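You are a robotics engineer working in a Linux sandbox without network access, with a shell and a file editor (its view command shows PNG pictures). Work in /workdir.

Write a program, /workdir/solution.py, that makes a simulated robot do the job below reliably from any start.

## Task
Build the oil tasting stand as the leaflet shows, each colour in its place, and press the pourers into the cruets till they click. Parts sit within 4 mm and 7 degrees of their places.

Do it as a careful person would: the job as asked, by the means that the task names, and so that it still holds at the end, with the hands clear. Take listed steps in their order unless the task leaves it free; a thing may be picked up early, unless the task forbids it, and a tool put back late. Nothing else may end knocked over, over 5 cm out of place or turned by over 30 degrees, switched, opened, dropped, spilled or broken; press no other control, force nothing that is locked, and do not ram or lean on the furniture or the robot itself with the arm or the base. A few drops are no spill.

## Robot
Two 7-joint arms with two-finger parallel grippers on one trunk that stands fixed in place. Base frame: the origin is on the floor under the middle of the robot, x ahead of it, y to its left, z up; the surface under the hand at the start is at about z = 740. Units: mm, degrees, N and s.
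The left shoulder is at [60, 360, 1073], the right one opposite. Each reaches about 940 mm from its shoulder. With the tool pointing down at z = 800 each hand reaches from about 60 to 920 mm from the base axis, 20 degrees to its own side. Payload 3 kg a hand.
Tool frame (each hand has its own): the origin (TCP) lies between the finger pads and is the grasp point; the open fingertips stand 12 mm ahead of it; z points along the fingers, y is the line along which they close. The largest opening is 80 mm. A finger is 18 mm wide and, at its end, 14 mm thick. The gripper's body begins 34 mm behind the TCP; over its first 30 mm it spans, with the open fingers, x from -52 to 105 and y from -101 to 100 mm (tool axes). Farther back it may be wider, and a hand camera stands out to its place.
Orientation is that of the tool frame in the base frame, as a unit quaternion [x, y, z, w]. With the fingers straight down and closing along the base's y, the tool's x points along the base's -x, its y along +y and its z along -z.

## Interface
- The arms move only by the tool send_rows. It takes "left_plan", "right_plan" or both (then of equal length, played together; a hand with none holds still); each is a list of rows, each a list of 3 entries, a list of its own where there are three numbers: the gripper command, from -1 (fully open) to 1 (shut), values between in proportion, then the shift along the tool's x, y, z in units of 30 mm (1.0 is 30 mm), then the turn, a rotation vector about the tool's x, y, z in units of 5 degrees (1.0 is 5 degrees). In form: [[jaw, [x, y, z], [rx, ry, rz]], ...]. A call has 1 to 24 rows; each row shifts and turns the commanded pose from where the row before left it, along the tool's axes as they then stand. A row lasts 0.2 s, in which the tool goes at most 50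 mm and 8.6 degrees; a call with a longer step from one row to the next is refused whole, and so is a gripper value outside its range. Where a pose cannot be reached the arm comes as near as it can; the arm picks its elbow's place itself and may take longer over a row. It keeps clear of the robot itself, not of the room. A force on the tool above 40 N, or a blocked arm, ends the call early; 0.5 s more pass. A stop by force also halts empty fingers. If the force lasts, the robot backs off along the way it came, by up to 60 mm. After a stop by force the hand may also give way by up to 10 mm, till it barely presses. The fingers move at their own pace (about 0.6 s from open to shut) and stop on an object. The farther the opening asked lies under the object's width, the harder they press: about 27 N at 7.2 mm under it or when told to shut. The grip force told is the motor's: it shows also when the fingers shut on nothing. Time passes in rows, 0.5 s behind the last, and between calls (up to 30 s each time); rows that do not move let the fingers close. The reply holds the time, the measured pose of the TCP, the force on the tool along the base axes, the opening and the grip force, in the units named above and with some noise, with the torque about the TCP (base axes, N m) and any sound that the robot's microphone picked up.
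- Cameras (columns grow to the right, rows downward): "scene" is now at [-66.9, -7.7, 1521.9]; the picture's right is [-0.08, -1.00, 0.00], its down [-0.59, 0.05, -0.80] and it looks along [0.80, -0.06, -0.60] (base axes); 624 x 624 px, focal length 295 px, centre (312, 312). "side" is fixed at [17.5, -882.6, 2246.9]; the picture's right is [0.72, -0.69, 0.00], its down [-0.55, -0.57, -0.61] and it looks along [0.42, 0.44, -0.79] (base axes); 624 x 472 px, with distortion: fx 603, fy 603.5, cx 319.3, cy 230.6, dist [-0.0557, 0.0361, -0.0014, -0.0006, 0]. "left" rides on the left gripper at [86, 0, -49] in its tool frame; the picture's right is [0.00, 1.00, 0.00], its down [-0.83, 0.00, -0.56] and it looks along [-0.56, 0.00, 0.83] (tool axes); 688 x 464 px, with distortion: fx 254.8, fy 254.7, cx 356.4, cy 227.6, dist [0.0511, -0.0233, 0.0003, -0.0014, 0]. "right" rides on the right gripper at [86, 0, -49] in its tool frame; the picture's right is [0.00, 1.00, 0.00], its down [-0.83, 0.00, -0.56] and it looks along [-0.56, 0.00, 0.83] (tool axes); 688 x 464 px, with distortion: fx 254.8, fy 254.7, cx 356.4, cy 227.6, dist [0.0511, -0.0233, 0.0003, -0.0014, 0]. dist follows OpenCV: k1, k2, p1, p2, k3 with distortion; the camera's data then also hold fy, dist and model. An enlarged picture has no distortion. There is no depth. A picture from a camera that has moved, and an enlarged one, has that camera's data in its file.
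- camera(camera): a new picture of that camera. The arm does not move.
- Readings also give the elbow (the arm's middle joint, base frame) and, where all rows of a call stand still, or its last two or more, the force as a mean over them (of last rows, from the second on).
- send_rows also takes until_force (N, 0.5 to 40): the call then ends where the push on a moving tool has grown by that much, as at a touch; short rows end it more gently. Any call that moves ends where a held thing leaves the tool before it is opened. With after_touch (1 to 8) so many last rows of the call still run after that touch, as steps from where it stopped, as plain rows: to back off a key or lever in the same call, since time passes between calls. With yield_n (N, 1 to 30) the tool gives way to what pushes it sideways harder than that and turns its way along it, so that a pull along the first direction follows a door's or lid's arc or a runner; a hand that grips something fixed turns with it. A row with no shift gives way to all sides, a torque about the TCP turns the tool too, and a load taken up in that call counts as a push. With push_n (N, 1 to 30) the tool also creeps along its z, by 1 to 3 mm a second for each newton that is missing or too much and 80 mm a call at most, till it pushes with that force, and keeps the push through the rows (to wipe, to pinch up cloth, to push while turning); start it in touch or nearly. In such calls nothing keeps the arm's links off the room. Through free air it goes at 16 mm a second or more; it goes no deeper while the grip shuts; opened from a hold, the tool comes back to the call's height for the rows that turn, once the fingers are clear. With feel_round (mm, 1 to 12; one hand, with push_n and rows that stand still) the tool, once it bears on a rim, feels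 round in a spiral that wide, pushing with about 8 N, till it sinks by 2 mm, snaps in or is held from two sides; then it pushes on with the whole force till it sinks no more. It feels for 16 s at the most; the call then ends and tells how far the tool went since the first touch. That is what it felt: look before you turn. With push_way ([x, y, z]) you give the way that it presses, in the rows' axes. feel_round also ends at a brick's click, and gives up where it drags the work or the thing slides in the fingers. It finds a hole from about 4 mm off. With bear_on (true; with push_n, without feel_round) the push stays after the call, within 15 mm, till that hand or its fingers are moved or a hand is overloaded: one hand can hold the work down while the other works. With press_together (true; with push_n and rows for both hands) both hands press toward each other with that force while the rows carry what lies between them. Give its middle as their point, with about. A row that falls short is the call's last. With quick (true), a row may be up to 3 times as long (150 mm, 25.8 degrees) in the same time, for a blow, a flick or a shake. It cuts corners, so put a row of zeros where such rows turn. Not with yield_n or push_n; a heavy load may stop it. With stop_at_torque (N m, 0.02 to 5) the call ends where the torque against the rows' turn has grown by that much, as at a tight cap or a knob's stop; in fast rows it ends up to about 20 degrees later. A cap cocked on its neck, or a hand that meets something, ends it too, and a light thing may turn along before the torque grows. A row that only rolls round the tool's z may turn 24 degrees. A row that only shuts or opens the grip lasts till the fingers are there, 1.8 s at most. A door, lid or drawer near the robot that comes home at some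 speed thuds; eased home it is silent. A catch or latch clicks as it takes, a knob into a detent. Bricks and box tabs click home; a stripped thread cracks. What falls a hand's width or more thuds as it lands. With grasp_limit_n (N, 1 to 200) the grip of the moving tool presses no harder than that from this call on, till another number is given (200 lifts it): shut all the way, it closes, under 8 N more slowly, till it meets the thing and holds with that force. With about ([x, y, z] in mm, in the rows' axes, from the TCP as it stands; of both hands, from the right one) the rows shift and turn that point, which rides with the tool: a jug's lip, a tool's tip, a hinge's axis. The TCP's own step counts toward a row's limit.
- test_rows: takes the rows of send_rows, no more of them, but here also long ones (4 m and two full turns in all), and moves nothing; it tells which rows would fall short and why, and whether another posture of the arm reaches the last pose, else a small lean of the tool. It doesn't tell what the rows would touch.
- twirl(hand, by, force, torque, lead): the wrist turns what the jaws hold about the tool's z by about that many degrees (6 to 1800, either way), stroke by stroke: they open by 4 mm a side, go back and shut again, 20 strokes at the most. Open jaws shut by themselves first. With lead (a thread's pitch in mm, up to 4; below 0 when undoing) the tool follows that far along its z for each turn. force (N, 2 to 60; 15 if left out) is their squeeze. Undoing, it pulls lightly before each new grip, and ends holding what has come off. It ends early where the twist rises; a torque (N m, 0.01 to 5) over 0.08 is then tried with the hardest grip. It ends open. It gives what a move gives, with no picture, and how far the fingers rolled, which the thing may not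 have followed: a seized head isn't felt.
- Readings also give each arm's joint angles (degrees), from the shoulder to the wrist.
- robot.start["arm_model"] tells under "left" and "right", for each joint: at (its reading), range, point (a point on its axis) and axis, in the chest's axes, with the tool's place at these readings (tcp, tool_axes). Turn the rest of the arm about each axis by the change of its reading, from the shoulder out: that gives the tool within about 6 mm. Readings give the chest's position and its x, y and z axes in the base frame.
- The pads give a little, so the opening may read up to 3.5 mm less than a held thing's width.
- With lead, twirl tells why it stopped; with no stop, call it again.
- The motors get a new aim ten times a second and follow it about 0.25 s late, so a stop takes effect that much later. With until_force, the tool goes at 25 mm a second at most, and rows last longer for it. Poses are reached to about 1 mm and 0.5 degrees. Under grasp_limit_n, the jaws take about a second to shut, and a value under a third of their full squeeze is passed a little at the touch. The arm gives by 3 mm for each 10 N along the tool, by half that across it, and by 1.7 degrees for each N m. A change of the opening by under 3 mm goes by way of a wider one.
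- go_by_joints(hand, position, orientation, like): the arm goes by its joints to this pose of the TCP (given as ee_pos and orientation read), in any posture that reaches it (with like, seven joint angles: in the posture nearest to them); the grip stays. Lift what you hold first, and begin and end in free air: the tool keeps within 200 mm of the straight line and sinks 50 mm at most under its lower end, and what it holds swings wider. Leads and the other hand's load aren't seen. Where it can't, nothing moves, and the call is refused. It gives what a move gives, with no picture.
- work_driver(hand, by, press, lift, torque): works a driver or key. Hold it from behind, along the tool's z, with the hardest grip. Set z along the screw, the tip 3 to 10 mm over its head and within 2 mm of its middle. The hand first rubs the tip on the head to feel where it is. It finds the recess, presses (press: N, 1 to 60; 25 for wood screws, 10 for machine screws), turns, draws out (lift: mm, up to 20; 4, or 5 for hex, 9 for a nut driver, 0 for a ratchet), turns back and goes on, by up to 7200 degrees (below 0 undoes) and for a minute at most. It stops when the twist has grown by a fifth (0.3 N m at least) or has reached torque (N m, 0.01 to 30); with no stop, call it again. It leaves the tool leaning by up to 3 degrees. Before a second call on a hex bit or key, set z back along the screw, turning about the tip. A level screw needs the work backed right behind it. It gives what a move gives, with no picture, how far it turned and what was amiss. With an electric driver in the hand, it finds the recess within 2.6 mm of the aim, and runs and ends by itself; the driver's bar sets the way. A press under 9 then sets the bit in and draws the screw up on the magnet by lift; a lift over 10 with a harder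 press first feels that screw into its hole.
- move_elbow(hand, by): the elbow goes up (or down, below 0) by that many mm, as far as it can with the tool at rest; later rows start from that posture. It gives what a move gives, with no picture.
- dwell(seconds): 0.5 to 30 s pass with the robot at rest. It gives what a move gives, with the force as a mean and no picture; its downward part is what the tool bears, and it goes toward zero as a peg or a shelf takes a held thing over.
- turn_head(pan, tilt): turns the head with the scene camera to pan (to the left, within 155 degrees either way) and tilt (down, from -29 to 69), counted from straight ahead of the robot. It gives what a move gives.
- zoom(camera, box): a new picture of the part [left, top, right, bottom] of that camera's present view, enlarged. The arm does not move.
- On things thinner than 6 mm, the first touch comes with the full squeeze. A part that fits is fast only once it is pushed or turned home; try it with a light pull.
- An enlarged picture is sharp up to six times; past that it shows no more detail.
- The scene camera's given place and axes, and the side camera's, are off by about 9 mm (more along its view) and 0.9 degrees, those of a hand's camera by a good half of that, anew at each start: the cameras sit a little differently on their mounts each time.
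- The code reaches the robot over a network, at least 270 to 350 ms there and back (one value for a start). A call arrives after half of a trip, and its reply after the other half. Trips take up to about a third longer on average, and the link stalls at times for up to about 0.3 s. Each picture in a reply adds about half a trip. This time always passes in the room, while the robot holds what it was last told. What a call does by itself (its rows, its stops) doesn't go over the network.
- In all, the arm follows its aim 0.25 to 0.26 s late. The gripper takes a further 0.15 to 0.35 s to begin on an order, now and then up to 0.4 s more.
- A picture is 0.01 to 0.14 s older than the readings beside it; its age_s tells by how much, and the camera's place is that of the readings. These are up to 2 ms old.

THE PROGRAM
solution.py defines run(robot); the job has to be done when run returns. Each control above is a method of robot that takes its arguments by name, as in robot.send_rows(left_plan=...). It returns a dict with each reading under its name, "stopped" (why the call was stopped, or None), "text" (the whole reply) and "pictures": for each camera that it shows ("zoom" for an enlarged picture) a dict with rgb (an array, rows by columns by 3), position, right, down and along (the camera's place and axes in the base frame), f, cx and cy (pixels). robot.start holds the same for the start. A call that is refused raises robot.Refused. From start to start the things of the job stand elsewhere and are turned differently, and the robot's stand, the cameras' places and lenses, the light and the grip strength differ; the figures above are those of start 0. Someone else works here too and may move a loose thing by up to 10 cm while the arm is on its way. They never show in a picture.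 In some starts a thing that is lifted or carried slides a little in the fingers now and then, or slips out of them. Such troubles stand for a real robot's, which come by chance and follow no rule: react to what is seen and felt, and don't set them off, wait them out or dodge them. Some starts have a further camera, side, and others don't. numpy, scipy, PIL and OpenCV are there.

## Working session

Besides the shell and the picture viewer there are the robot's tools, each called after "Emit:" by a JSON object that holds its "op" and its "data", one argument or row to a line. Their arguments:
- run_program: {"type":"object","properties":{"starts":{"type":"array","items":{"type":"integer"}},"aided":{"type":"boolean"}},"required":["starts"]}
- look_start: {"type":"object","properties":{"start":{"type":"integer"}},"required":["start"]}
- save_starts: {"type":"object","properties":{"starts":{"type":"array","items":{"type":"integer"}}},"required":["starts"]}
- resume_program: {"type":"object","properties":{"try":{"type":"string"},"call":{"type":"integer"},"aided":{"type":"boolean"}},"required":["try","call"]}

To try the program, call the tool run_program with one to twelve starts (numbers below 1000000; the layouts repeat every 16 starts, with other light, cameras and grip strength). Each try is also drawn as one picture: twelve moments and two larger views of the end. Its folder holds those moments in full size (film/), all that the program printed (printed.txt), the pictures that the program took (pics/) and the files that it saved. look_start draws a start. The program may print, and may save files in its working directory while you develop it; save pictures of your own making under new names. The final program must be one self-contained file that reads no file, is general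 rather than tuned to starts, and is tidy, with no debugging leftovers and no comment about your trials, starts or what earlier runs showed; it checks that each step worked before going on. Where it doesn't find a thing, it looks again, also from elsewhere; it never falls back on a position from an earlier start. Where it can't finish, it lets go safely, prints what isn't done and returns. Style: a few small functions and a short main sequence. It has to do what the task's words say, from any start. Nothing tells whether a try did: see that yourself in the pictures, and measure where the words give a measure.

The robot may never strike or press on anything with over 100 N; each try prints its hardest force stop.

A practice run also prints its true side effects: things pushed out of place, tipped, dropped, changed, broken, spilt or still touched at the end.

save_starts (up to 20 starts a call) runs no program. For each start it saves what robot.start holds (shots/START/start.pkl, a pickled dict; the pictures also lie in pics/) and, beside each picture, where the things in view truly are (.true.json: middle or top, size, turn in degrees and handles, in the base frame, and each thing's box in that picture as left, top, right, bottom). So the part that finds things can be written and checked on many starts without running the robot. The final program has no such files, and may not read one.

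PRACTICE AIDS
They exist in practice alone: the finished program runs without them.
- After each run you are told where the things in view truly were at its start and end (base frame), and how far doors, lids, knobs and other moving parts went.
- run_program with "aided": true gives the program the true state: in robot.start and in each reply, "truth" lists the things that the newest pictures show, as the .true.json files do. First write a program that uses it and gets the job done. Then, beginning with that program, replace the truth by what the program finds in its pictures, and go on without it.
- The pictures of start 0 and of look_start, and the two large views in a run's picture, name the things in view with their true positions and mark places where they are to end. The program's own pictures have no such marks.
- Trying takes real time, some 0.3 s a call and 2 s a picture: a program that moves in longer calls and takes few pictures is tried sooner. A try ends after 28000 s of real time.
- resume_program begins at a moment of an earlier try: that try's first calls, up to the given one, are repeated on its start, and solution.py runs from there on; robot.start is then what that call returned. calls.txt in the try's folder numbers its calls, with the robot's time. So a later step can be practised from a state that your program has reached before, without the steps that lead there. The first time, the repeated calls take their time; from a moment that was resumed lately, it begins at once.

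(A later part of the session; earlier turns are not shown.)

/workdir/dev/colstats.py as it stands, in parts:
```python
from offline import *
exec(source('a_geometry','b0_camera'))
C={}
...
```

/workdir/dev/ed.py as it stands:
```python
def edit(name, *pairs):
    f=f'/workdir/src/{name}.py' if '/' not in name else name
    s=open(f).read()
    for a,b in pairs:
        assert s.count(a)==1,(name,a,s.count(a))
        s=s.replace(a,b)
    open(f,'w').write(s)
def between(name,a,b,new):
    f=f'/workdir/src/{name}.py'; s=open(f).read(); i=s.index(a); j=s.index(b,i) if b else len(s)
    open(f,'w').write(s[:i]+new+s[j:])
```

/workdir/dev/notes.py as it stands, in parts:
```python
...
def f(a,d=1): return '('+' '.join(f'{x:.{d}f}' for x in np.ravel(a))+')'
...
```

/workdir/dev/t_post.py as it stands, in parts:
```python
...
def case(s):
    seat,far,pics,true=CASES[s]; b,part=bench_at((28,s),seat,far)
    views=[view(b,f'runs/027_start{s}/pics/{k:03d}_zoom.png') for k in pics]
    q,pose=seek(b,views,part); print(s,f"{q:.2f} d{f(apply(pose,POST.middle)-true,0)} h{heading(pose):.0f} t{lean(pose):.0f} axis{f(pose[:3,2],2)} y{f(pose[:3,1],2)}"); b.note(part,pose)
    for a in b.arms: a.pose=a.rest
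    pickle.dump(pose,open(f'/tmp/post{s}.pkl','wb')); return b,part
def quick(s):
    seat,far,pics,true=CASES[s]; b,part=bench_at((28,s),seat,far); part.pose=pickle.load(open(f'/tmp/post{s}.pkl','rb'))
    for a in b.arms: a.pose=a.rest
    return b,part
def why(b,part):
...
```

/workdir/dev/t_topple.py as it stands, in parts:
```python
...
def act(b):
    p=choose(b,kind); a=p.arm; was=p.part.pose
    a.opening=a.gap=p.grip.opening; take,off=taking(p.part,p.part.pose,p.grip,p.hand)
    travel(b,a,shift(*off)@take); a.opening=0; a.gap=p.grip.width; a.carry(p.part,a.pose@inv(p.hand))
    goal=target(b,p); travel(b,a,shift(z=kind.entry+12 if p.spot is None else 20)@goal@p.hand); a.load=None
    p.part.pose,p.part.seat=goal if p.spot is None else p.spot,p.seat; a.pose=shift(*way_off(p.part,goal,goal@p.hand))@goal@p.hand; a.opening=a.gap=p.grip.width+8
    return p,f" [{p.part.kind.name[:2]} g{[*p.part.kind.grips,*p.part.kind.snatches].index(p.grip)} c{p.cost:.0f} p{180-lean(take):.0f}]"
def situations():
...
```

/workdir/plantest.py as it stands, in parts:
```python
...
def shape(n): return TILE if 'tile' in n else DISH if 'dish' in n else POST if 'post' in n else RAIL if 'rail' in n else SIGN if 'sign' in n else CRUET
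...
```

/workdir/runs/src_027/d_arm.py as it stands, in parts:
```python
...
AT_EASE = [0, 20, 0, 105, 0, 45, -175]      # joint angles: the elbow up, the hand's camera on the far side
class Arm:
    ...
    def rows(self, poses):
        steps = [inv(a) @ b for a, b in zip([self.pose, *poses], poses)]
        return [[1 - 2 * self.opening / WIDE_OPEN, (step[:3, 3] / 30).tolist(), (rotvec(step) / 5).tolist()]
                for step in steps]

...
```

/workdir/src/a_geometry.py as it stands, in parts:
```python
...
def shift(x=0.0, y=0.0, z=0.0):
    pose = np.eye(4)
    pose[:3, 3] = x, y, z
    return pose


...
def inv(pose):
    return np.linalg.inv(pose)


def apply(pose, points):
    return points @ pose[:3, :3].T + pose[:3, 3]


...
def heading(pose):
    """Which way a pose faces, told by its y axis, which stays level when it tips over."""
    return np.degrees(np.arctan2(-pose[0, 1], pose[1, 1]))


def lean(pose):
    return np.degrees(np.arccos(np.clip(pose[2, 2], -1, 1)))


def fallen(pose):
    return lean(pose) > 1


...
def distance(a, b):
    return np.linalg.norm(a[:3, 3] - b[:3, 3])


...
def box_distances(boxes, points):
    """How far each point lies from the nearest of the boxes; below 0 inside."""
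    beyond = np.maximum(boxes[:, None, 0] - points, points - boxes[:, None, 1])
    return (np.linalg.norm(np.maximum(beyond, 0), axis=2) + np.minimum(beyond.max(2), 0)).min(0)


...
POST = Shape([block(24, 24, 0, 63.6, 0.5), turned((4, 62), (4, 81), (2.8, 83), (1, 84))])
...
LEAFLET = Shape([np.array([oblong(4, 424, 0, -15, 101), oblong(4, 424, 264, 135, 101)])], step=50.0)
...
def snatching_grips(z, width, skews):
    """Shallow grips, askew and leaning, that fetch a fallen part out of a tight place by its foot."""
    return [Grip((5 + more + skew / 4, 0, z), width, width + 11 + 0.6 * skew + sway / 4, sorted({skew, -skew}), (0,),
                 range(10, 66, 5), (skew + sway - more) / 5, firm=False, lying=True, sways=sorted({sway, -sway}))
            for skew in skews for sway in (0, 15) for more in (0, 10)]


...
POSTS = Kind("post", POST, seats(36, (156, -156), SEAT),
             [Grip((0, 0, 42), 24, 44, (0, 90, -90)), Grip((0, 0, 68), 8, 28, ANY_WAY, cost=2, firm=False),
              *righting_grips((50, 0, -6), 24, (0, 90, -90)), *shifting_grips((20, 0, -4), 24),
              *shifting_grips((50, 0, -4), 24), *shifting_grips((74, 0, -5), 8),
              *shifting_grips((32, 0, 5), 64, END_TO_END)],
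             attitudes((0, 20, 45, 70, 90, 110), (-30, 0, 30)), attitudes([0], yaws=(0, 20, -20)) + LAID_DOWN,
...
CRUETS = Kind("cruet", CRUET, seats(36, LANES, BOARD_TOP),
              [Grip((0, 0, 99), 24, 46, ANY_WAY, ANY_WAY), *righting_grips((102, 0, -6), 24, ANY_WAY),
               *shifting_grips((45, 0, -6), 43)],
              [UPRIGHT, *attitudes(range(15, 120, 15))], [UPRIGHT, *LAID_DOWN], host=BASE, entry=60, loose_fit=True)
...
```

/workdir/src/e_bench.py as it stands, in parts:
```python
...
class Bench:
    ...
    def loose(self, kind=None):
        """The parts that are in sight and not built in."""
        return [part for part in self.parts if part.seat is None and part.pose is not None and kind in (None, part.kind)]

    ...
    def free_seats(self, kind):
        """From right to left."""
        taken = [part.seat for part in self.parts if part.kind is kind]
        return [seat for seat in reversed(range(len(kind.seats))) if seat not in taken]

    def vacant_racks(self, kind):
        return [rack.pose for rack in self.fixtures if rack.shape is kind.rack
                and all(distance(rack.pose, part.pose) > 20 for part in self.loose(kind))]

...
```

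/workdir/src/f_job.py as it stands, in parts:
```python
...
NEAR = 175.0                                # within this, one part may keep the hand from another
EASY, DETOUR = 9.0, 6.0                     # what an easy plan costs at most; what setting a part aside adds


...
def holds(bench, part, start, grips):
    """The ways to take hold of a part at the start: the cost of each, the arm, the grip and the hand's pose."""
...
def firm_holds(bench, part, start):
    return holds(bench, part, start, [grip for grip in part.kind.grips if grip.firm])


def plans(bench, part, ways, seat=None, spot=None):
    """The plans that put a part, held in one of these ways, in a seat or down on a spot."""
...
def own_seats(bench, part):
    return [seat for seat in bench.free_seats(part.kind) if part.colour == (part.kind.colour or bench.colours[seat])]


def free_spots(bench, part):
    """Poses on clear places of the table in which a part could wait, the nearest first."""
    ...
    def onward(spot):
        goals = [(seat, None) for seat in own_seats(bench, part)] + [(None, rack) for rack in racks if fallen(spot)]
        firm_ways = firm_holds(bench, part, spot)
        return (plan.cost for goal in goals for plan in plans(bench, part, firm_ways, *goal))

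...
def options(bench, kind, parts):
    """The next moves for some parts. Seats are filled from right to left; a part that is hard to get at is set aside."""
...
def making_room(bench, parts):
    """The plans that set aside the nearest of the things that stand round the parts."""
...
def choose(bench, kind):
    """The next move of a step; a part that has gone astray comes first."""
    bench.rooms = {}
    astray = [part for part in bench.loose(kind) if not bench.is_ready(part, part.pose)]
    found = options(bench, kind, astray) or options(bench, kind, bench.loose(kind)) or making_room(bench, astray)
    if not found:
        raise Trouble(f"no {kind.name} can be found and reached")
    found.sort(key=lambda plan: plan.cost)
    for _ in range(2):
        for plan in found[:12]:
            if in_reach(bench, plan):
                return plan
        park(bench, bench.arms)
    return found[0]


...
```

```bash
cd /workdir; cat src/d_arm.py src/e_bench.py
```

```text
# ---------------------------------------------------------------- the arms

WIDE_OPEN, SHUT = 80.0, 0.0
AT_EASE = [0, 20, 0, 105, 0, 45, -175]      # joint angles: the elbow up, the hand's camera on the far side


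class Arm:
    """One arm: what it last read, its camera, and the part that it carries."""

    def __init__(self, robot, side):
        self.robot, self.side, self.outward = robot, side, 1 if side == "left" else -1
        chest = np.array(robot.start["chest position"])
        self.shoulder = chest + (60, 360 * self.outward, 0) @ np.array(robot.start["chest axes"])
        self.rest = shift(*self.shoulder + (660, 70 * self.outward, 30)) @ attitude(0, 10)
        self.opening, self.heard, self.load, self.hold = WIDE_OPEN, "", None, None
        self.read(robot.start)
        self.camera = Camera(robot, side, robot.start["pictures"][side], self)

    def read(self, reply):
        self.pose = shift(*reply[self.side + "_ee_pos"])
        self.pose[:3, :3] = Rotation.from_quat(reply[self.side + "_orientation"]).as_matrix()
        self.gap, self.joints = reply[self.side + "_finger_gap"], reply[self.side + "_joint angles"]
        self.heard += reply.get("heard") or ""
        if self.load:
            self.load.pose = self.pose @ self.hold

    def carry(self, part, pose):
        """Notes that the part lies in the fingers, at this pose."""
        self.load, self.hold, part.pose = part, inv(self.pose) @ pose, pose

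    def hand(self):
        fingers = [Thing(FINGER, self.pose @ turn(z=half) @ shift(y=self.gap / 2)) for half in (0, 180)]
        return [Thing(PALM, self.pose), *fingers]

    def rows(self, poses):
        steps = [inv(a) @ b for a, b in zip([self.pose, *poses], poses)]
        return [[1 - 2 * self.opening / WIDE_OPEN, (step[:3, 3] / 30).tolist(), (rotvec(step) / 5).tolist()]
                for step in steps]

    def reaches(self, *goals):
        """Whether the arm could take the hand through the goals."""
        poses = [pose for a, b in zip((self.pose, *goals), goals) for pose in (*swing_round(self, a, b), b)]
        return "fall short" not in self.robot.test_rows(**{self.side + "_plan": self.rows(poses)})["text"]

    def play(self, poses, **options):
        """Sends the hand through the poses. Returns why it stopped early, or None."""
        rows = self.rows(poses)
        for first in range(0, len(rows), 24):
            reply = self.robot.send_rows(**{self.side + "_plan": rows[first:first + 24]}, **options)
            self.read(reply)
            if self.load and self.gap < 3:
                lost, self.load = self.load, None
                lost.lose()
                raise Trouble(f"the {lost} is no longer in the fingers")
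            if reply["stopped"]:
                return reply["stopped"]
        return None

    def go(self, *goals):
        """Moves through free air by way of the goals, and comes to rest at the last."""
        for _ in range(3):
            legs = [between(a, b, 25 if self.load else 40) + [b] for a, b in zip((self.pose, *goals), goals)]
            stopped = self.play(sum(legs, []) + [goals[-1]])
            if stopped:
                raise Trouble(f"the {self.side} arm was stopped: {stopped}")
            goals = goals[-1:]
            if distance(self.pose, goals[0]) < 2 and angle(self.pose, goals[0]) < 0.9:
                return
        if distance(self.pose, goals[0]) > 6 or angle(self.pose, goals[0]) > 3:
            raise Trouble(f"the {self.side} arm falls short")

    def unwind(self):
        """From high in the air, goes to rest in an easy posture."""
        orientation = Rotation.from_matrix(self.rest[:3, :3]).as_quat().tolist()
        with contextlib.suppress(self.robot.Refused):
            self.read(self.robot.go_by_joints(hand=self.side, position=self.rest[:3, 3].tolist(),
                                              orientation=orientation, like=AT_EASE))
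        self.go(*swing_round(self, self.pose, self.rest), self.rest)

    def slide(self, by, step, **options):
        """Shifts the hand in a straight line. Returns why it stopped early, or None."""
        goal = shift(*by) @ self.pose
        return self.play(between(self.pose, goal, step) + [goal], **options)

    def press(self, force, rows, **options):
        """Pushes straight down."""
        self.play([self.pose] * rows, push_n=force, push_way=(-self.pose[2, :3]).tolist(), **options)

    def grip(self, opening):
        self.opening = min(opening, WIDE_OPEN)
        if opening > SHUT:
            self.load = None
        self.play([self.pose])


# ---------------------------------------------------------------- what stands where

TABLE_HEIGHT = 740.0
SEEN, CLEAR, PLAIN = 0.3, 0.42, 0.55        # how well a thing shows: just enough, fairly, beyond doubt
LEDGES = BOARD_TOP, 17, 39, 84              # heights of what may catch a dropped part: board, rack, dish, rail
BOARD_LOOKS = (-60, 60, 190, 50, 5), (-110, 0, 170, 0, 30), (-130, -20, 130, -25, 50)   # x, y, z, azimuth, pitch
LOOKOUTS = [(pitch, x, y, 150) for pitch, x in ((30, 740), (0, 600), (50, 880)) for y in (240, 40, 440)]


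class Bench:
    """The arms, the head's camera, and what is known of the things on the table."""

    def __init__(self, robot):
        self.arms = [Arm(robot, side) for side in ("left", "right")]
        robot.turn_head(pan=-3, tilt=38)
        self.head = Camera(robot, "scene", robot.camera(camera="scene")["pictures"]["scene"])
        self.table, self.colours, self.step, self.fixtures = TABLE_HEIGHT, None, None, []
        self.rooms = {}                     # the hand's clearance at the poses tried for the next move
        self.board = Thing(BOARD, None, BASE.colour, BASE, 0)
        self.parts = [Thing(kind.shape, None, kind.colour or colour, kind)
                      for kind in STEPS for colour in COLOURS[:len(kind.seats)]]

    def things(self, without=None):
        everything = [self.board, *self.parts, *self.fixtures]
        return [thing for thing in everything if thing.pose is not None and thing is not without]

    def loose(self, kind=None):
        """The parts that are in sight and not built in."""
        return [part for part in self.parts if part.seat is None and part.pose is not None and kind in (None, part.kind)]

    def missing(self):
        return [part for part in self.parts if part.pose is None]

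    def obstacles(self, without=None):
        return np.concatenate([apply(thing.pose, thing.shape.skin) for thing in self.things(without)])

    def gaps(self, points, without=None):
        """How far each point lies from the nearest thing."""
        return np.min([box_distances(thing.shape.boxes, apply(inv(thing.pose), points))
                       for thing in self.things(without)], axis=0)

    def host(self, kind, seat):
        """The thing that takes a part in at this seat."""
        return next(thing for thing in self.things()
                    if thing.kind is kind.host and thing.seat == seat % len(kind.host.seats))

    def place(self, kind, seat):
        host = self.host(kind, seat)
        return host.pose @ inv(host.kind.seats[host.seat]) @ kind.seats[seat]

    def free_seats(self, kind):
        """From right to left."""
        taken = [part.seat for part in self.parts if part.kind is kind]
        return [seat for seat in reversed(range(len(kind.seats))) if seat not in taken]

    def vacant_racks(self, kind):
        return [rack.pose for rack in self.fixtures if rack.shape is kind.rack
                and all(distance(rack.pose, part.pose) > 20 for part in self.loose(kind))]

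    def is_ready(self, thing, pose):
        """Whether a thing at this pose stands as it was laid out."""
        return not fallen(pose) and abs(pose[2, 3] - self.table - thing.kind.stands) < 2

    def note(self, thing, pose):
        """Takes down where a thing was seen. What is built in goes with the board."""
        for part in self.parts if thing is self.board else []:
            if part.seat is not None:
                part.pose = pose @ inv(thing.pose) @ part.pose
        if thing.kind.rack and self.is_ready(thing, pose):
            self.fixtures = [other for other in self.fixtures if distance(other.pose, pose) > 20]
            self.fixtures += racked(thing.kind, pose)
        thing.pose = pose

    def region(self, xs, ys):
        return np.array(list(itertools.product(xs, ys, (self.table, self.table + 120))))


def travel(bench, arm, goal):
    """Takes a hand to the goal, with the other one out of the way."""
    if distance(arm.pose, goal) < 15 and angle(arm.pose, goal) < 12:
        arm.go(goal)
    else:
        park(bench, [other for other in bench.arms if other is not arm])
        arm.go(*route(bench, arm, goal))


def park(bench, arms):
    for arm in arms:
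        if distance(arm.pose, arm.rest) > 12:
            arm.go(*route(bench, arm, arm.rest))
            if abs(arm.joints[0]) > 40 or arm.joints[1] < 0:
                arm.unwind()


def head_views(bench):
    return [bench.head.look(bench.region((520, 1000), ys)) for ys in ((-620, -130), (-260, 200), (80, 520))]


def hand_views(bench, lookouts):
    """Views from the hands, each of a square on the table."""
    for arm, pitch, x, y, half in lookouts:
        with contextlib.suppress(Trouble):
            travel(bench, arm, shift(710, y, bench.table + 270) @ attitude(0, pitch))
            yield arm.camera.look(bench.region((x - half, x + half), (y - half, y + half)))


def get_ready(bench):
    """Turns the hands' cameras to the table, finds the board, and learns from it how the cameras sit."""
    for arm in bench.arms:
        arm.unwind()
    for ys in ((-260, 200), (-620, 520)):
        view = bench.head.look(bench.region((520, 1000), ys))
        support, seen = sight_board(view, bench.table + np.arange(-36, 37, 12), BASE.yaws, TABLE)
        if support > SEEN:
            break
    else:
        raise Trouble("the board is not to be seen")
    sightings = [(view, seen)]
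    bench.board.pose = rough = shift(*seen[:2, 3], bench.table) @ turn(z=heading(seen))
    for arm in bench.arms:
        for x, y, z, azimuth, pitch in BOARD_LOOKS:
            arm.go(rough @ shift(x, y * arm.outward, z) @ attitude(azimuth * arm.outward, pitch))
            view = arm.camera.look()
            support, seen = sight_board(view, bench.table + np.arange(-24, 25, 6),
                                        heading(rough) + np.array((-2, 0, 2)), around(rough, 70))
            LOG('board', None, support, seen, rough)
            sightings += [(view, seen)] if support > SEEN else []
        arm.go(at_height(arm.pose, bench.table + 280), arm.rest)
    if len({view.camera for view, _ in sightings}) < 3:
        raise Trouble("a hand's camera does not show the board")
    bench.board.pose = calibrate(sightings)
    bench.table = bench.board.pose[2, 3]


def ledges(bench, area, part):
    """The levels at which a dropped part may have come to rest, each with the spots of the area that are that high."""
    def gaps(z):
        return bench.gaps(np.c_[area, np.full(len(area), z)], part)

    yield bench.table, area[gaps(bench.table + 8) > 0]
    for level in bench.table + np.array(LEDGES):
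        yield level, area[(gaps(level) < 8) & (gaps(level + 4) > np.maximum(gaps(level), 0))]
    hollows = [bench.place(kind, seat) for kind in (TILES, DISHES, POSTS, SIGNS) for seat in bench.free_seats(kind)]
    hollows += [dish.pose for dish in bench.things(part) if dish.kind is DISHES]
    yield bench.table + SEAT, area[cdist(area, np.array(hollows)[:, :2, 3]).min(1) < 35]


def searches(bench, masks, part):
    """Ever wider searches for a part. Each gives how plainly it shows, its pose, and the doubt in that search."""
    kind, others, known = part.kind, bench.things(part), part.pose is not None
    standing, doubt = attitudes([0], yaws=kind.yaws or [0]), 0.08 * known
    if known:
        yield *judge(masks, kind, part.pose, others, 6), 0
    if part.last is None or not kind.rack:
        stances = [shift(z=bench.table + kind.stands) @ stance for stance in standing]
        yield *find(masks, kind, stances, around(part.pose, 150) if known else TABLE, others), doubt
    if part.last is None:
        return
    open_seats = [bench.place(kind, seat) for seat in bench.free_seats(kind) if kind is bench.step]
    for pose in bench.vacant_racks(kind) + open_seats:
        yield *judge(masks, kind, pose, others), doubt
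    for falls, more in (standing + attitudes([90]), 0.03), (kind.falls, 0.1):
        for level, area in ledges(bench, around(part.pose, 60) if known else around(part.last, 260), part):
            stances = [kind.shape.resting(fall, level) for fall in falls]
            yield *find(masks, kind, stances, area, others), doubt + more


def seek(bench, views, part):
    """How plainly the views show a part, and its pose."""
    others = bench.things(part)
    masks, found = colour_masks(views, part.colour, others), (0.0, None)
    for quality, pose, doubt in searches(bench, masks, part):
        LOG('fallen', part, quality, pose, None, doubt)
        found = best([found, (quality - doubt, pose)])
        if found[0] > PLAIN:
            break
    if part.kind is TILES and part.last is not None and found[0] > SEEN:
        return found[0], judge(masks, TILES, by_its_print(views, found[1], others), others)[1]
    if part.kind is POSTS and found[0] > SEEN and lean(found[1]) > 10:
        return found[0], squared(found[1])
    return found


def look_again(bench, views, thing):
    """Sees where a thing stands now, be it where it was or near there. Returns whether it was seen."""
    quality, pose = seek(bench, views, thing)
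    LOG('pre', thing, quality, pose, thing.pose)
    if quality > SEEN:
        bench.note(thing, pose)
    return quality > SEEN


def search(bench, views):
    """Looks for the missing parts. The plain and tall ones come first, since they may hide or resemble others."""
    found, fresh = {part: seek(bench, views, part) for part in bench.missing()}, True
    while found:
        part = max(found, key=lambda part: (found[part][0] > CLEAR, found[part][0] + part.shape.height / 600))
        (quality, pose), others = found.pop(part), bench.things(part)
        masks = colour_masks(views, part.colour, others)
        if not fresh and (quality < CLEAR or judge(masks, part.kind, pose, others)[0] < quality - 0.1):
            quality, pose = seek(bench, views, part)
        LOG('search', part, quality, pose, None)
        if quality > SEEN:
            bench.note(part, pose)
            fresh = False


def find_leaflet(bench, views):
    for view in views:
        plan = None if bench.colours else read_leaflet(view, bench.table)
        if plan:
            bench.colours = plan[0]
            bench.fixtures.append(Thing(LEAFLET, plan[1]))


def survey(bench):
    """Reads the leaflet and sees where the loose parts are; while one is missing, it looks from elsewhere too."""
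    views = [arm.camera.look() for arm in bench.arms if distance(arm.pose, arm.rest) > 12]
    park(bench, bench.arms)
    views += head_views(bench)
    views += hand_views(bench, [(arm, 40, 770, 320 * arm.outward, 200) for arm in bench.arms])
    for thing in [bench.board, *bench.loose()] if bench.step else []:
        if not look_again(bench, views, thing) and thing is not bench.board:
            thing.lose()
    lasts = [part.last[:2, 3] for part in bench.missing() if part.last is not None]
    lookouts = [(arm, pitch, x, y * arm.outward, half) for pitch, x, y, half in LOOKOUTS for arm in bench.arms]
    lookouts.sort(key=lambda lookout: min((np.linalg.norm(last - lookout[2:4]) for last in lasts), default=0))
    for more in itertools.chain([None], hand_views(bench, lookouts[:5] if lasts else lookouts)):
        views = [*views[-2:], more] if more else views
        find_leaflet(bench, views)
        search(bench, views)
        if bench.colours and not bench.missing():
            return
    if not bench.colours:
        raise Trouble("the leaflet cannot be read")
```

```bash
cd /workdir; cat dev/t_topple.py dev/t_post.py dev/drop.py dev/only.py dev/ed.py
```

```text
"""Dry run: a part that slips at its lift and topples the way the hand faces.  KIND COUNT HALF"""
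from notes import *
import glob
name=sys.argv[1]; kind=KINDS[name]; half=int(sys.argv[3])
def states():
    seen=set()
    for run in (23,25,28,17):
        for d in sorted(glob.glob(f'runs/{run:03d}_start*')):
            n=(run,int(d.split('start')[1]))
            if n[1]%16 in seen or not os.path.exists(d+'/notes.pkl'): continue
            N=notes(n); es=[(e,[p for p in N if p['tag']=='plan' and p['call']<=e['call']][-1]) for e in N if e['tag']=='down' and e['name'].endswith(name)]
            if len(es)>=len(kind.seats): seen.add(n[1]%16); yield from ((n,e) for e,p in es)
def topple(b,part,hand,rng):
    az=heading(hand)+180+rng.normal(0,14); foot=part.pose[:2,3]+rng.uniform(5,28)*np.array([np.cos(np.radians(az)),np.sin(np.radians(az))]); last=None
    hulls=[(t.shape.hulls,inv(t.pose)) for t in b.things(part)]
    for tilt in range(0,91,3):
        r=part.shape.corners[:,0].max(); pose=part.shape.resting(shift(*foot)@turn(z=az)@shift(r)@turn(y=tilt)@shift(-r),b.table)
        P=apply(pose,part.shape.skin)
        if any(((apply(I,P)@h[:,:3].T+h[:,3])<0).all(1).any() for H,I in hulls for h in H): break
        last=pose
    return last if last is not None and lean(last)>17 else None
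def act(b):
    p=choose(b,kind); a=p.arm; was=p.part.pose
    a.opening=a.gap=p.grip.opening; take,off=taking(p.part,p.part.pose,p.grip,p.hand)
    travel(b,a,shift(*off)@take); a.opening=0; a.gap=p.grip.width; a.carry(p.part,a.pose@inv(p.hand))
    goal=target(b,p); travel(b,a,shift(z=kind.entry+12 if p.spot is None else 20)@goal@p.hand); a.load=None
    p.part.pose,p.part.seat=goal if p.spot is None else p.spot,p.seat; a.pose=shift(*way_off(p.part,goal,goal@p.hand))@goal@p.hand; a.opening=a.gap=p.grip.width+8
    return p,f" [{p.part.kind.name[:2]} g{[*p.part.kind.grips,*p.part.kind.snatches].index(p.grip)} c{p.cost:.0f} p{180-lean(take):.0f}]"
def situations():
    for k,(n,e) in enumerate(states()):
        if k%2!=half: continue
        rng=np.random.default_rng(k)
        for trial in range(int(sys.argv[2])):
            b=restore(n,e); b.step=kind; b.rooms={}; part=min(b.loose(kind),key=lambda p:distance(p.pose,e['pose']))
            pose=topple(b,part,e['pose'],rng)
            if pose is None: continue
            part.last,part.pose=part.pose,pose
            for a in b.arms:
                a.pose,a.joints,a.load=a.rest,AT_EASE,None; a.reaches=lambda *g: True; a.go=lambda *g,a=a: setattr(a,'pose',g[-1])
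            yield k,n,b,part
if __name__=='__main__':
  good=bad=0
  for k,n,b,part in situations():
    out=f"{k} L{n[1]%16} foot{f(part.pose[:2,3],0)} h{heading(part.pose):.0f} t{lean(part.pose):.0f}"
    try:
        for i in range(8):
            p,s=act(b); out+=s
            if part.seat is not None: break
    except Trouble as t: out+=f' TROUBLE {str(t)[:22]}'
    good+=part.seat is not None; bad+=part.seat is None
    if part.seat is None or len(sys.argv)>4: print(out,flush=True)
  print('good',good,'bad',bad)
"""Replays a survey of an unlogged try with the state of a logged one on the same start."""
from notes import *
import offline, json
def bench_at(n,seat_taken,far):
    e=[e for e in notes(n) if e['tag']=='plan' and 'post' in e['name']][0]; b=restore(n,e); b.rooms={}; b.step=POSTS
    posts=sorted(b.loose(POSTS),key=lambda p:np.linalg.norm(p.pose[:2,3]-far)); part,other=posts
    other.pose,other.seat=b.place(POSTS,seat_taken),seat_taken; part.lose(); return b,part
def view(b,path):
    j=json.load(open(path[:-4]+'.json')); j=j.get('camera',j) if isinstance(j.get('camera'),dict) else j
    j['rgb']=cv2.imread(path)[:,:,::-1]; pose=camera_pose(j)
    if pose[2,3]>1400: return View(j,b.head)
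    a=b.arms[int(pose[1,3]<0)]; a.pose=pose@inv(a.camera.mount); a.gap=46; return View(j,a.camera)
CASES={1108:(1,(900,145),(326,329,330,331,333,337),(939,160,781)),1112:(0,(904,-286),(315,318,319,320,322,327),(958,-323,752))}
def case(s):
    seat,far,pics,true=CASES[s]; b,part=bench_at((28,s),seat,far)
    views=[view(b,f'runs/027_start{s}/pics/{k:03d}_zoom.png') for k in pics]
    q,pose=seek(b,views,part); print(s,f"{q:.2f} d{f(apply(pose,POST.middle)-true,0)} h{heading(pose):.0f} t{lean(pose):.0f} axis{f(pose[:3,2],2)} y{f(pose[:3,1],2)}"); b.note(part,pose)
    for a in b.arms: a.pose=a.rest
    pickle.dump(pose,open(f'/tmp/post{s}.pkl','wb')); return b,part
def quick(s):
    seat,far,pics,true=CASES[s]; b,part=bench_at((28,s),seat,far); part.pose=pickle.load(open(f'/tmp/post{s}.pkl','rb'))
    for a in b.arms: a.pose=a.rest
    return b,part
def why(b,part):
    here=neighbours(b,part,part.pose)
    for gi,g in enumerate(POSTS.grips):
        if lean(part.pose@g.frame)>=g.slant: continue
        rows=[]
        for arm in b.arms:
            for p in g.pitches:
                for hand in g.hands(p):
                    take,off=taking(part,part.pose,g,hand); x,y,z=apply(inv(take),arm.shoulder); st=np.hypot(np.hypot(x,y)-WRIST_OFFSET,z+WRIST_BACK)
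                    if st<740: rows.append((min(clearance(b,arm,[shift(*off*t)@take for t in np.linspace(0,1,4)],g.opening,here),714-st),round(st),arm.side,p,round(roll(arm,take)),round(headroom(b,take,corners_of(finger_boxes(g.opening))))))
        print(gi,g.at,g.width,[(round(r[0]),*r[1:]) for r in sorted(rows,reverse=True)[:3]])
if __name__=='__main__':
    b,part=case(int(sys.argv[1])); print('leaflet',[f(x.pose[:3,3],0)+f' h{heading(x.pose):.0f}' for x in b.fixtures if x.shape is LEAFLET], b.arms[0].shoulder); why(b,part)


# practice only: lets chosen parts go in mid-carry
_go, _build = Arm.go, build
DROP = dict(rng=None, count={}, at={})
def _go2(self, *goals):
    kind = self.load.kind.name if self.load else None
    if kind and len(goals) > 1:
        if DROP['rng'] is None:
            DROP['rng'] = rng = np.random.default_rng(int(abs(np.sum(REC.start['pictures']['scene']['position'])) * 10) + DROP_SEED)
            DROP['at'] = {k.name: int(rng.integers(len(k.seats))) for k in STEPS if rng.uniform() < DROP_SHARE.get(k.name, 0)}
            print('drops', DROP['at'])
        DROP['count'][kind] = DROP['count'].get(kind, -1) + 1
        if DROP['count'][kind] == DROP['at'].get(kind):
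            poses = sum([between(a, b, 25) + [b] for a, b in zip((self.pose, *goals), goals)], []) + [goals[-1]] * 4
            k = int(DROP['rng'].integers(2, len(poses) - 2))
            if k > 20: self.play(poses[:k - 10]); poses = poses[k - 10:]; k = 10
            rows = self.rows(poses[:k + 3])
            for row in rows[k - 1:]: row[0] = 1 - 2 * (self.gap + 10) / 80
            self.read(self.robot.send_rows(**{self.side + '_plan': rows}))
            print('DROP', self.load, len(REC.log), self.load.pose[:3, 3].round())
            self.play([self.pose]); self.play([self.pose])
    _go(self, *goals)
Arm.go = _go2
def build(bench, kind):
    try: _build(bench, kind)
    except Trouble as e:
        print('FAILED', e)
        if kind not in (TILES, DISHES) and not (kind is CRUETS and len(bench.free_seats(kind)) == 1): raise
        for seat in bench.free_seats(kind):
            part = next(p for p in bench.parts if p.kind is kind and p.seat is None and seat in own_seats(bench, p))
            if part.pose is None: part.pose = shift(300, 0, 0)
            part.seat = seat
        if kind is CRUETS:
            part = bench.loose(POURERS)[-1]; part.seat = seat


# practice only: some steps alone
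_build2 = build
def build(bench, kind):
    if kind.name in ONLY: _build2(bench, kind)
def edit(name, *pairs):
    f=f'/workdir/src/{name}.py' if '/' not in name else name
    s=open(f).read()
    for a,b in pairs:
        assert s.count(a)==1,(name,a,s.count(a))
        s=s.replace(a,b)
    open(f,'w').write(s)
def between(name,a,b,new):
    f=f'/workdir/src/{name}.py'; s=open(f).read(); i=s.index(a); j=s.index(b,i) if b else len(s)
    open(f,'w').write(s[:i]+new+s[j:])
```

```bash
cd /workdir; export OMP_NUM_THREADS=1 OPENBLAS_NUM_THREADS=1; cat > dev/t_left.py <<'E'
import sys,time
want=int(sys.argv[1]); sys.argv=['x','post','2',str(want%2)]
from t_topple import *
for k,n,b,part in situations():
    if k!=want: continue
    print(k,f"foot{f(part.pose[:2,3],0)} h{heading(part.pose):.0f} t{lean(part.pose):.0f}", 'free',b.free_seats(POSTS),'board',f(b.board.pose[:3,3],0))
    print(' loose',[(str(p)[:9],f(p.pose[:2,3],0)) for p in b.loose() if p.pose[1,3]>0])
    for c in b.loose(CRUETS):
        if distance(c.pose,part.pose)<NEAR: c.pose=None
    b.rooms={}
    ways=holds(b,part,part.pose,POSTS.grips) ; sn=holds(b,part,part.pose,POSTS.snatches)
    print(' ways',[(round(c),a.side[0],POSTS.grips.index(g)) for c,a,g,h in sorted(ways,key=lambda w:w[0])[:8]],len(ways),'sn',[(round(c),a.side[0],POSTS.snatches.index(g)) for c,a,g,h in sorted(sn,key=lambda w:w[0])[:8]],len(sn))
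    ways=ways or sn
    spots=list(free_spots(b,part)); print(' spots',len(spots))
    t=time.time(); rows=[]
    for i,spot in enumerate(spots[:900]):
        fw=firm_holds(b,part,spot); on=min((p.cost for s in own_seats(b,part) for p in plans(b,part,fw,s)),default=np.inf)
        there=min((p.cost for p in plans(b,part,ways,spot=spot)),default=np.inf) if on<30 else np.nan
        if on<30: rows.append((i,f(spot[:2,3],0),round(heading(spot)),round(lean(spot)),round(on),there))
    print(len(rows),time.time()-t); 
    for r in rows[:14]: print('  ',r)
    break
E
(python3 dev/t_left.py 1 > /tmp/l1.txt 2>&1 & python3 dev/t_left.py 7 > /tmp/l7.txt 2>&1; wait); cat /tmp/l1.txt /tmp/l7.txt
```

```text
1 foot(883 160) h27 t90 free [0] board (720 -50 740)
 loose [('oak post', '(883 160)'), ('yellow cr', '(828 255)'), ('green cru', '(668 296)'), ('red cruet', '(836 407)'), ('blue crue', '(766 387)'), ('steel pou', '(664 190)'), ('steel pou', '(776 189)'), ('steel pou', '(720 189)'), ('steel pou', '(609 190)')]
 ways [(8, 'l', 4), (11, 'l', 5)] 2 sn [(2, 'l', 1), (2, 'l', 1), (3, 'l', 5), (3, 'l', 0), (3, 'l', 5), (4, 'l', 0), (4, 'l', 3), (4, 'l', 3)] 92
 spots 411
115 12.923656463623047
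   (0, '(850 160)', 0, 0, 0, inf)
   (1, '(850 160)', 20, 0, 1, inf)
   (2, '(850 160)', -20, 0, 1, inf)
   (12, '(850 125)', 0, 0, 0, inf)
   (13, '(850 125)', 20, 0, 1, inf)
   (14, '(850 125)', -20, 0, 1, inf)
   (15, '(850 195)', 0, 0, 0, inf)
   (16, '(850 195)', 20, 0, 1, inf)
   (17, '(850 195)', -20, 0, 1, inf)
   (30, '(815 160)', 0, 0, 0, inf)
   (31, '(815 160)', 20, 0, 1, inf)
   (32, '(815 160)', -20, 0, 1, inf)
   (33, '(850 230)', 0, 0, 0, inf)
   (34, '(850 230)', 20, 0, 1, inf)
7 foot(865 200) h14 t90 free [0] board (719 -50 741)
 loose [('oak post', '(865 200)'), ('yellow cr', '(941 288)'), ('green cru', '(822 281)'), ('red cruet', '(840 390)'), ('blue crue', '(628 256)'), ('steel pou', '(609 190)'), ('steel pou', '(721 190)'), ('steel pou', '(665 190)'), ('steel pou', '(776 189)')]
 ways [(1, 'l', 4), (2, 'l', 4), (3, 'l', 4), (4, 'l', 4), (4, 'l', 5), (5, 'l', 6), (5, 'l', 5), (5, 'l', 6)] 12 sn [(-2, 'l', 1), (-1, 'l', 1), (0, 'l', 1), (0, 'l', 5), (0, 'l', 5), (1, 'l', 0), (1, 'l', 5), (1, 'l', 0)] 192
 spots 520
145 13.731130599975586
   (0, '(850 200)', 0, 0, 0, inf)
   (1, '(850 200)', 20, 0, 1, inf)
   (2, '(850 200)', -20, 0, 1, inf)
   (15, '(850 165)', 0, 0, 0, inf)
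   (16, '(850 165)', 20, 0, 1, inf)
   (17, '(850 165)', -20, 0, 1, inf)
   (27, '(850 235)', 0, 0, 0, inf)
   (28, '(850 235)', 20, 0, 1, inf)
   (29, '(850 235)', -20, 0, 1, inf)
   (42, '(815 165)', 0, 0, 0, inf)
   (43, '(815 165)', 20, 0, 1, inf)
   (44, '(815 235)', 0, 0, 0, inf)
   (45, '(815 235)', 20, 0, 1, inf)
   (46, '(815 235)', -20, 0, 1, inf)
```

```bash
cd /workdir; export OMP_NUM_THREADS=1 OPENBLAS_NUM_THREADS=1; sed -i 's/for r in rows\[:14\]/for r in [r for r in rows if r[3]>45][:24]/; s/if on<30 else np.nan/if on<90 else np.nan/; s/if on<30: rows/if on<90: rows/' dev/t_left.py
(python3 dev/t_left.py 1 > /tmp/l1.txt 2>&1 & python3 dev/t_left.py 7 > /tmp/l7.txt 2>&1; wait); cat /tmp/l1.txt /tmp/l7.txt
```

```text
1 foot(883 160) h27 t90 free [0] board (720 -50 740)
 loose [('oak post', '(883 160)'), ('yellow cr', '(828 255)'), ('green cru', '(668 296)'), ('red cruet', '(836 407)'), ('blue crue', '(766 387)'), ('steel pou', '(664 190)'), ('steel pou', '(776 189)'), ('steel pou', '(720 189)'), ('steel pou', '(609 190)')]
 ways [(8, 'l', 4), (11, 'l', 5)] 2 sn [(2, 'l', 1), (2, 'l', 1), (3, 'l', 5), (3, 'l', 0), (3, 'l', 5), (4, 'l', 0), (4, 'l', 3), (4, 'l', 3)] 92
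 spots 411
115 12.61971926689148
   (251, '(606 146)', -150, 90, 8, inf)
   (258, '(606 111)', -150, 90, 8, inf)
   (299, '(606 76)', -150, 90, 8, inf)
   (319, '(606 41)', -150, 90, 8, inf)
   (329, '(606 321)', -150, 90, 9, inf)
   (354, '(606 6)', -150, 90, 8, inf)
   (364, '(606 356)', -150, 90, 10, inf)
   (374, '(606 -29)', -150, 90, 8, inf)
   (384, '(606 391)', -150, 90, 10, inf)
   (394, '(606 -64)', -150, 90, 7, inf)
   (404, '(606 -99)', -150, 90, 7, inf)
7 foot(865 200) h14 t90 free [0] board (719 -50 741)
 loose [('oak post', '(865 200)'), ('yellow cr', '(941 288)'), ('green cru', '(822 281)'), ('red cruet', '(840 390)'), ('blue crue', '(628 256)'), ('steel pou', '(609 190)'), ('steel pou', '(721 190)'), ('steel pou', '(665 190)'), ('steel pou', '(776 189)')]
 ways [(1, 'l', 4), (2, 'l', 4), (3, 'l', 4), (4, 'l', 4), (4, 'l', 5), (5, 'l', 6), (5, 'l', 5), (5, 'l', 6)] 12 sn [(-2, 'l', 1), (-1, 'l', 1), (0, 'l', 1), (0, 'l', 5), (0, 'l', 5), (1, 'l', 0), (1, 'l', 5), (1, 'l', 0)] 192
 spots 520
145 13.957106351852417
   (407, '(606 151)', -150, 90, 9, inf)
   (420, '(606 116)', -150, 90, 8, inf)
   (430, '(606 326)', -150, 90, 9, inf)
   (453, '(606 81)', -150, 90, 8, inf)
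   (473, '(606 46)', -150, 90, 8, inf)
   (483, '(606 396)', -150, 90, 11, np.float64(14.7602635293132))
   (493, '(606 11)', -150, 90, 8, inf)
   (503, '(606 -24)', -150, 90, 8, inf)
   (513, '(606 -59)', -150, 90, 8, inf)
```

```bash
cd /workdir; export OMP_NUM_THREADS=1 OPENBLAS_NUM_THREADS=1; cat > /tmp/e1.py <<'E'
from ed import *
between('f_job','def detours(','def options(','''def onward(bench, part, spot):
    """The least cost of going on from a spot: to a seat or, for a part that lies there, to where it would stand."""
    goals = [(seat, None) for seat in own_seats(bench, part)]
    if fallen(spot):
        there = shift(*apply(spot, part.shape.middle)[:2], bench.table)
        stands = bench.vacant_racks(part.kind) + [there @ rest for rest in part.kind.rests if not fallen(rest)]
        goals += [(None, stand) for stand in stands]
    ways = firm_holds(bench, part, spot)
    return min((plan.cost for goal in goals for plan in plans(bench, part, ways, *goal)), default=np.inf)


def detours(bench, part, away_from=()):
    """The plans that set a part aside, on the nearest spot from which it is easy to go on, or at least possible."""
    ways = holds(bench, part, part.pose, part.kind.grips) or holds(bench, part, part.pose, part.kind.snatches)
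    if not ways:
        return []
    spots = (spot for spot in free_spots(bench, part) if all(distance(spot, other.pose) > NEAR for other in away_from))
    spots = bench.vacant_racks(part.kind) + list(itertools.islice(spots, 500 if fallen(part.pose) else 45))
    cost_on = functools.cache(lambda number: onward(bench, part, spots[number]))
    limits = [(EASY - 3, 14), (EASY + 1, 14), (14, 18), (20, np.inf)] if fallen(part.pose) else [(EASY - 3, np.inf)]
    for (most_on, most_there), (number, spot) in itertools.product(limits, enumerate(spots)):
        if cost_on(number) < most_on:
            found = [plan for plan in plans(bench, part, ways, spot=spot) if plan.cost < most_there]
            if found:
                return found
    return []


''')
E
cd dev; PYTHONPATH=. python3 /tmp/e1.py; cd ..; cat dev/notes.py | head -30
cat > dev/t_top1.py <<'E'
import sys,time
want=[int(a) for a in sys.argv[1].split(',')]; sys.argv=['x','post','2',str(want[0]%2)]
from t_topple import *
for k,n,b,part in situations():
    if k>max(want): break
    if k not in want: continue
    t0=time.time(); out=f"{k} L{n[1]%16} foot{f(part.pose[:2,3],0)} h{heading(part.pose):.0f} t{lean(part.pose):.0f}"
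    try:
        for i in range(8):
            p,s=act(b); out+=s+p.arm.side[0]+(f(p.spot[:2,3],0)+f'h{heading(p.spot):.0f}t{lean(p.spot):.0f}' if p.spot is not None else '')
            if part.seat is not None: break
    except Trouble as t: out+=f' TROUBLE {str(t)[:42]}'
    print(out,f'{time.time()-t0:.0f}s',flush=True)
E
(timeout 400 python3 dev/t_top1.py 1,3,5,7 > /tmp/l1.txt 2>&1 & timeout 400 python3 dev/t_top1.py 9,11,13,15 > /tmp/l7.txt 2>&1; wait); cat /tmp/l1.txt /tmp/l7.txt
```

```text
from offline import *
import functools
def LOG(*a): pass
@functools.lru_cache(16)
def notes(n): return pickle.load(open(rundir(n)+'/notes.pkl','rb'))
KINDS={k.name:k for k in STEPS+(BASE,)}
def true_of(n,e):
    L=load(n); c=e['call']; kind=e['name'].split()[-1]; ref=e['pose'] if e['pose'] is not None else e['expected']
    if kind not in SH or kind=='pourer' or ref is None or L[c][0]!='zoom': return None
    T=[t for t in L[c][2].get('truth',[]) if t['name'].endswith(kind)]
    return min(T,key=lambda t:distance(tpose(t),ref),default=None)
def f(a,d=1): return '('+' '.join(f'{x:.{d}f}' for x in np.ravel(a))+')'
def line(n,e):
    s=f"{e['call']} {e['tag']} {e['name']} {f(e['value'],2) if np.any(e['value']) else ''}"
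    if e['pose'] is not None:
        s+=' d'+f((e['pose']-e['expected'])[:3,3])+' r'+f(rotvec(e['pose']@inv(e['expected']))) if e['expected'] is not None else f(e['pose'][:3,3],0)
    t=true_of(n,e) if e['tag'] in('pre','hold','after','nb') else None
    if t and e['pose'] is not None: s+=' vsT'+f((e['pose']-tpose(t))[:3,3])+(f" tilt{t['tilt']}" if t['tilt'] else '')
    return s+' '+' '.join(str(m) for m in e['more'])
def tell(n,a=0,b=9999,tags=None,name=''):
    for e in notes(n):
        if a<=e['call']<=b and (tags is None and e['tag']!='nb' or tags and e['tag'] in tags) and name in e['name']: print(line(n,e))
def restore(n,e):
    """A Bench as it was at a note, and the rig to rebuild views."""
    r=Rig(n); st=e['state']; b=Bench.__new__(Bench); b.arms=list(r.arms.values()); b.head=r.cams['scene']; b.table,b.colours=st['table'],st['colours']
    for k,c in r.cams.items(): c.error,c.white=st['cams'][k]
    th=[Thing(KINDS[k].shape,p,c,KINDS[k],s) if isinstance(k,str) else Thing(KINDS[k[0]].rack if k else LEAFLET,p) for k,c,p,s in st['things']]
    b.board,b.parts,b.fixtures=th[0],th[1:21],th[21:]
    j=e['call']
    while 'left_ee_pos' not in r.L[j][2]: j-=1
1 L0 foot(883 160) h27 t90 [cr g0 c6 p25]l(815 325)h-0t0 [po g4 c20 p40]l(549 333)h60t90 [po g2 c14 p25]l(570 158)h20t0 [po g0 c1 p25]l 22s
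1 L0 foot(883 159) h27 t90 [cr g0 c6 p25]l(815 325)h-0t0 [po g4 c20 p40]l(549 333)h60t90 [po g2 c14 p25]l(570 158)h20t0 [po g0 c1 p25]l 22s
3 L1 foot(889 -239) h39 t42 [po g23 c27 p59]r(787 -274)h-180t90 [po g2 c17 p25]r 27s
3 L1 foot(906 -239) h16 t81 [po g23 c20 p51]r(745 -302)h-90t90 [po g2 c14 p20]r(710 -372)h-0t0 [po g0 c0 p25]r 30s
5 L1 foot(886 173) h9 t90 [cr g0 c6 p25]l(745 295)h-0t0 [po g4 c14 p35]l(549 346)h60t90 [po g2 c13 p20]l(570 136)h20t0 [po g0 c1 p25]l 27s
5 L1 foot(873 174) h17 t90 [po g31 c38 p25]l(570 321)h-90t90 [po g2 c12 p25]r(570 321)h20t0 [po g0 c1 p25]l 19s
7 L2 foot(865 200) h14 t90 [po g27 c25 p21]l(746 396)h-150t90 [po g4 c7 p15]l(606 417)h-150t90 [po g2 c10 p30]l 33s
7 L2 foot(850 195) h10 t90 [po g24 c28 p10]l(746 391)h-150t90 [po g4 c7 p15]l(606 412)h-150t90 [po g2 c10 p30]l 35s
9 L3 foot(851 233) h53 t90 [cr g0 c7 p40]l(745 373)h-0t0 [cr g0 c6 p25]l(675 393)h-0t0 [po g10 c27 p15]l(641 247)h150t90 [po g2 c13 p20]l(605 247)h20t0 [po g0 c3 p20]l 21s
9 L3 foot(856 231) h41 t42 [cr g0 c7 p40]l(745 373)h-0t0 [cr g0 c6 p25]l(675 393)h-0t0 [po g1 c14 p36]l(570 -49)h20t0 [po g0 c1 p35]r 19s
11 L4 foot(917 152) h20 t36 [cr g0 c6 p30]l(885 352)h-0t0 [cr g0 c6 p25]l(815 318)h-0t0 TROUBLE no post can be found and reached 5s
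11 L4 foot(909 153) h36 t60 [po g18 c19 p40]l(598 328)h-0t90 [po g2 c14 p20]l(605 258)h20t0 [po g0 c1 p25]l 24s
13 L5 foot(833 190) h73 t27 [po g2 c9 p33]l 0s
15 L6 foot(843 -276) h-44 t90 [po g4 c14 p30]r(606 -290)h-150t90 [po g2 c6 p30]r 18s
15 L6 foot(849 -270) h-19 t90 [po g4 c13 p40]r(606 -284)h-150t90 [po g2 c6 p30]r 17s
```

```bash
cd /workdir; export OMP_NUM_THREADS=1 OPENBLAS_NUM_THREADS=1; cat > /tmp/e1.py <<'E'
from ed import *
edit('f_job',('''    found = options(bench, kind, astray) or options(bench, kind, bench.loose(kind)) or making_room(bench, astray)
''','''    found = options(bench, kind, astray) or options(bench, kind, bench.loose(kind))
    if all(plan.cost > HARD for plan in found):
        found = making_room(bench, astray) or found
'''),('''EASY, DETOUR = 9.0, 6.0                     # what an easy plan costs at most; what setting a part aside adds
''','''EASY, HARD, DETOUR = 9.0, 22.0, 6.0         # what an easy and a hard plan cost; what setting a part aside adds
'''))
E
cd dev; PYTHONPATH=. python3 /tmp/e1.py; cd ..
cat > dev/t_why.py <<'E'
import sys,time
sys.argv=['x','post','2','1']
from t_topple import *
from t_post import why, quick
for k,n,b,part in situations():
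    if k==11: break
def blockers(b,part):
    for c in b.loose(CRUETS):
        if distance(c.pose,part.pose)<NEAR: c.pose=None
    b.rooms={}
    why(b,part)
    print('leaflet gap of post', [box_distances(LEAFLET.boxes,apply(inv(t.pose),apply(part.pose,POST.skin))).min() for t in b.fixtures if t.shape is LEAFLET],
      [f(t.pose[:3,3],0) for t in b.fixtures if t.shape is LEAFLET])
    print('holds',[(round(c),a.side[0],POSTS.grips.index(g)) for c,a,g,h in holds(b,part,part.pose,POSTS.grips)][:12],len(holds(b,part,part.pose,POSTS.snatches)))
blockers(b,part)
b,part=quick(1108); print(f(part.pose[:3,3],0),heading(part.pose),lean(part.pose)); blockers(b,part)
E
timeout 300 python3 dev/t_why.py
```

```text
0 (0, 0, 42) 24 []
1 (0, 0, 68) 8 []
2 (50, 0, -6) 24 []
3 (50, 0, -6) 24 []
4 (20, 0, -4) 24 [(-5, 719, 'left', -5, 33, 12), (-6, 718, 'left', 0, 33, 12), (-8, 722, 'left', -10, 33, 12)]
5 (20, 0, -4) 24 [(-5, 719, 'left', -5, 33, 12), (-6, 718, 'left', 0, 33, 12), (-8, 722, 'left', -10, 33, 12)]
6 (50, 0, -4) 24 [(-8, 722, 'left', 5, 33, 37), (-11, 725, 'left', 0, 33, 36), (-13, 727, 'left', 5, 213, 36)]
7 (50, 0, -4) 24 [(-8, 722, 'left', 5, 33, 37), (-11, 725, 'left', 0, 33, 36), (-13, 727, 'left', 5, 213, 36)]
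8 (74, 0, -5) 8 [(-15, 729, 'left', -5, 212, 56), (-15, 729, 'left', 5, 32, 56), (-16, 728, 'left', 10, 32, 56)]
9 (74, 0, -5) 8 [(-15, 729, 'left', -5, 212, 56), (-15, 729, 'left', 5, 32, 56), (-16, 728, 'left', 10, 32, 56)]
10 (32, 0, 5) 64 [(-19, 725, 'left', -10, -57, -11), (-19, 725, 'left', 10, 123, -11), (-20, 707, 'left', 10, -57, -11)]
11 (32, 0, 5) 64 [(-19, 725, 'left', -10, -57, -7), (-19, 725, 'left', 10, 123, -7), (-20, 707, 'left', 10, -57, -7)]
leaflet gap of post [np.float64(-15.474858729182074)] ['(974 -144 741)']
holds [] 0
(921 142 749) 104.47378721626994 39.93470245896515
0 (0, 0, 42) 24 []
1 (0, 0, 68) 8 []
leaflet gap of post [np.float64(-15.052068535352078)] ['(975 -144 739)']
holds [] 0
```

```bash
cd /workdir; export OMP_NUM_THREADS=1 OPENBLAS_NUM_THREADS=1; grep -n "def squared" -A8 src/b1_view.py; cat > /tmp/e1.py <<'E'
from ed import *
edit('a_geometry',('range(10, 66, 5), (skew + sway - more) / 5','range(-20, 66, 5), (skew + sway - more) / 5'))
E
cd dev; PYTHONPATH=. python3 /tmp/e1.py; cd ..
cat > dev/t_real.py <<'E'
import sys,time
s=int(sys.argv[1]); sys.argv=['x','post','2','1']
from t_topple import *
from t_post import why, quick, case
b,part=case(s); print(f(part.pose[:3,3],0),heading(part.pose),lean(part.pose))
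for a in b.arms:
    a.pose,a.joints,a.load=a.rest,AT_EASE,None; a.reaches=lambda *g: True; a.go=lambda *g,a=a: setattr(a,'pose',g[-1])
out=''
try:
    for i in range(8):
        p,t=act(b); out+=t+p.arm.side[0]+(f(p.spot[:2,3],0)+f'h{heading(p.spot):.0f}t{lean(p.spot):.0f}' if p.spot is not None else '')
        if part.seat is not None: break
except Trouble as t: out+=f' TROUBLE {str(t)[:42]}'; why(b,part)
print(out)
E
(timeout 400 python3 dev/t_real.py 1108 > /tmp/l1.txt 2>&1 & timeout 400 python3 dev/t_real.py 1112 > /tmp/l7.txt 2>&1; wait); cat /tmp/l1.txt /tmp/l7.txt; timeout 200 python3 dev/t_top1.py 11
```

```text
266:def squared(pose):
267-    """A fallen post's pose, turned about its axis till its y is nearly level."""
268-    return min((pose @ turn(z=by) for by in (0, 90, 180, 270)), key=lambda one: one[2, 0])
269-
270-
271-def sight_board(view, levels, yaws, area):
272-    """The board's pose as a view has it whose camera may sit well off its given place, and the support for it."""
273-    stances = [shift(z=level) @ turn(z=yaw) for level in levels for yaw in yaws]
274-    poses = guesses({view: view.mask(BASE.colour)}, BASE, stances, area, ())
1108 0.55 d(2 0 1) h26 t40 axis(0.46 0.44 0.77) y(-0.42 0.87 -0.25)
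(921 142 749) 25.51656335854634 39.93470245896515
 [cr g0 c6 p30]l(885 352)h-0t0 [po g21 c16 p49]l(605 240)h90t90 [po g2 c12 p20]l(605 240)h-0t0 [po g0 c2 p30]l
1112 0.62 d(-2 0 1) h-38 t90 axis(0.78 -0.62 0.00) y(0.62 0.78 0.00)
(923 -296 753) -38.45415097856984 90.0
 [po g12 c18 p55]r(569 -240)h-30t90 [po g2 c11 p25]r
11 L4 foot(917 152) h20 t36 [po g13 c17 p49]l(569 271)h30t90 [po g2 c12 p20]l(570 271)h-0t0 [po g0 c0 p25]l 20s
11 L4 foot(909 153) h36 t60 [po g15 c16 p38]l(661 292)h120t90 [po g2 c14 p20]l(640 327)h20t0 [po g0 c1 p25]l 21s
```

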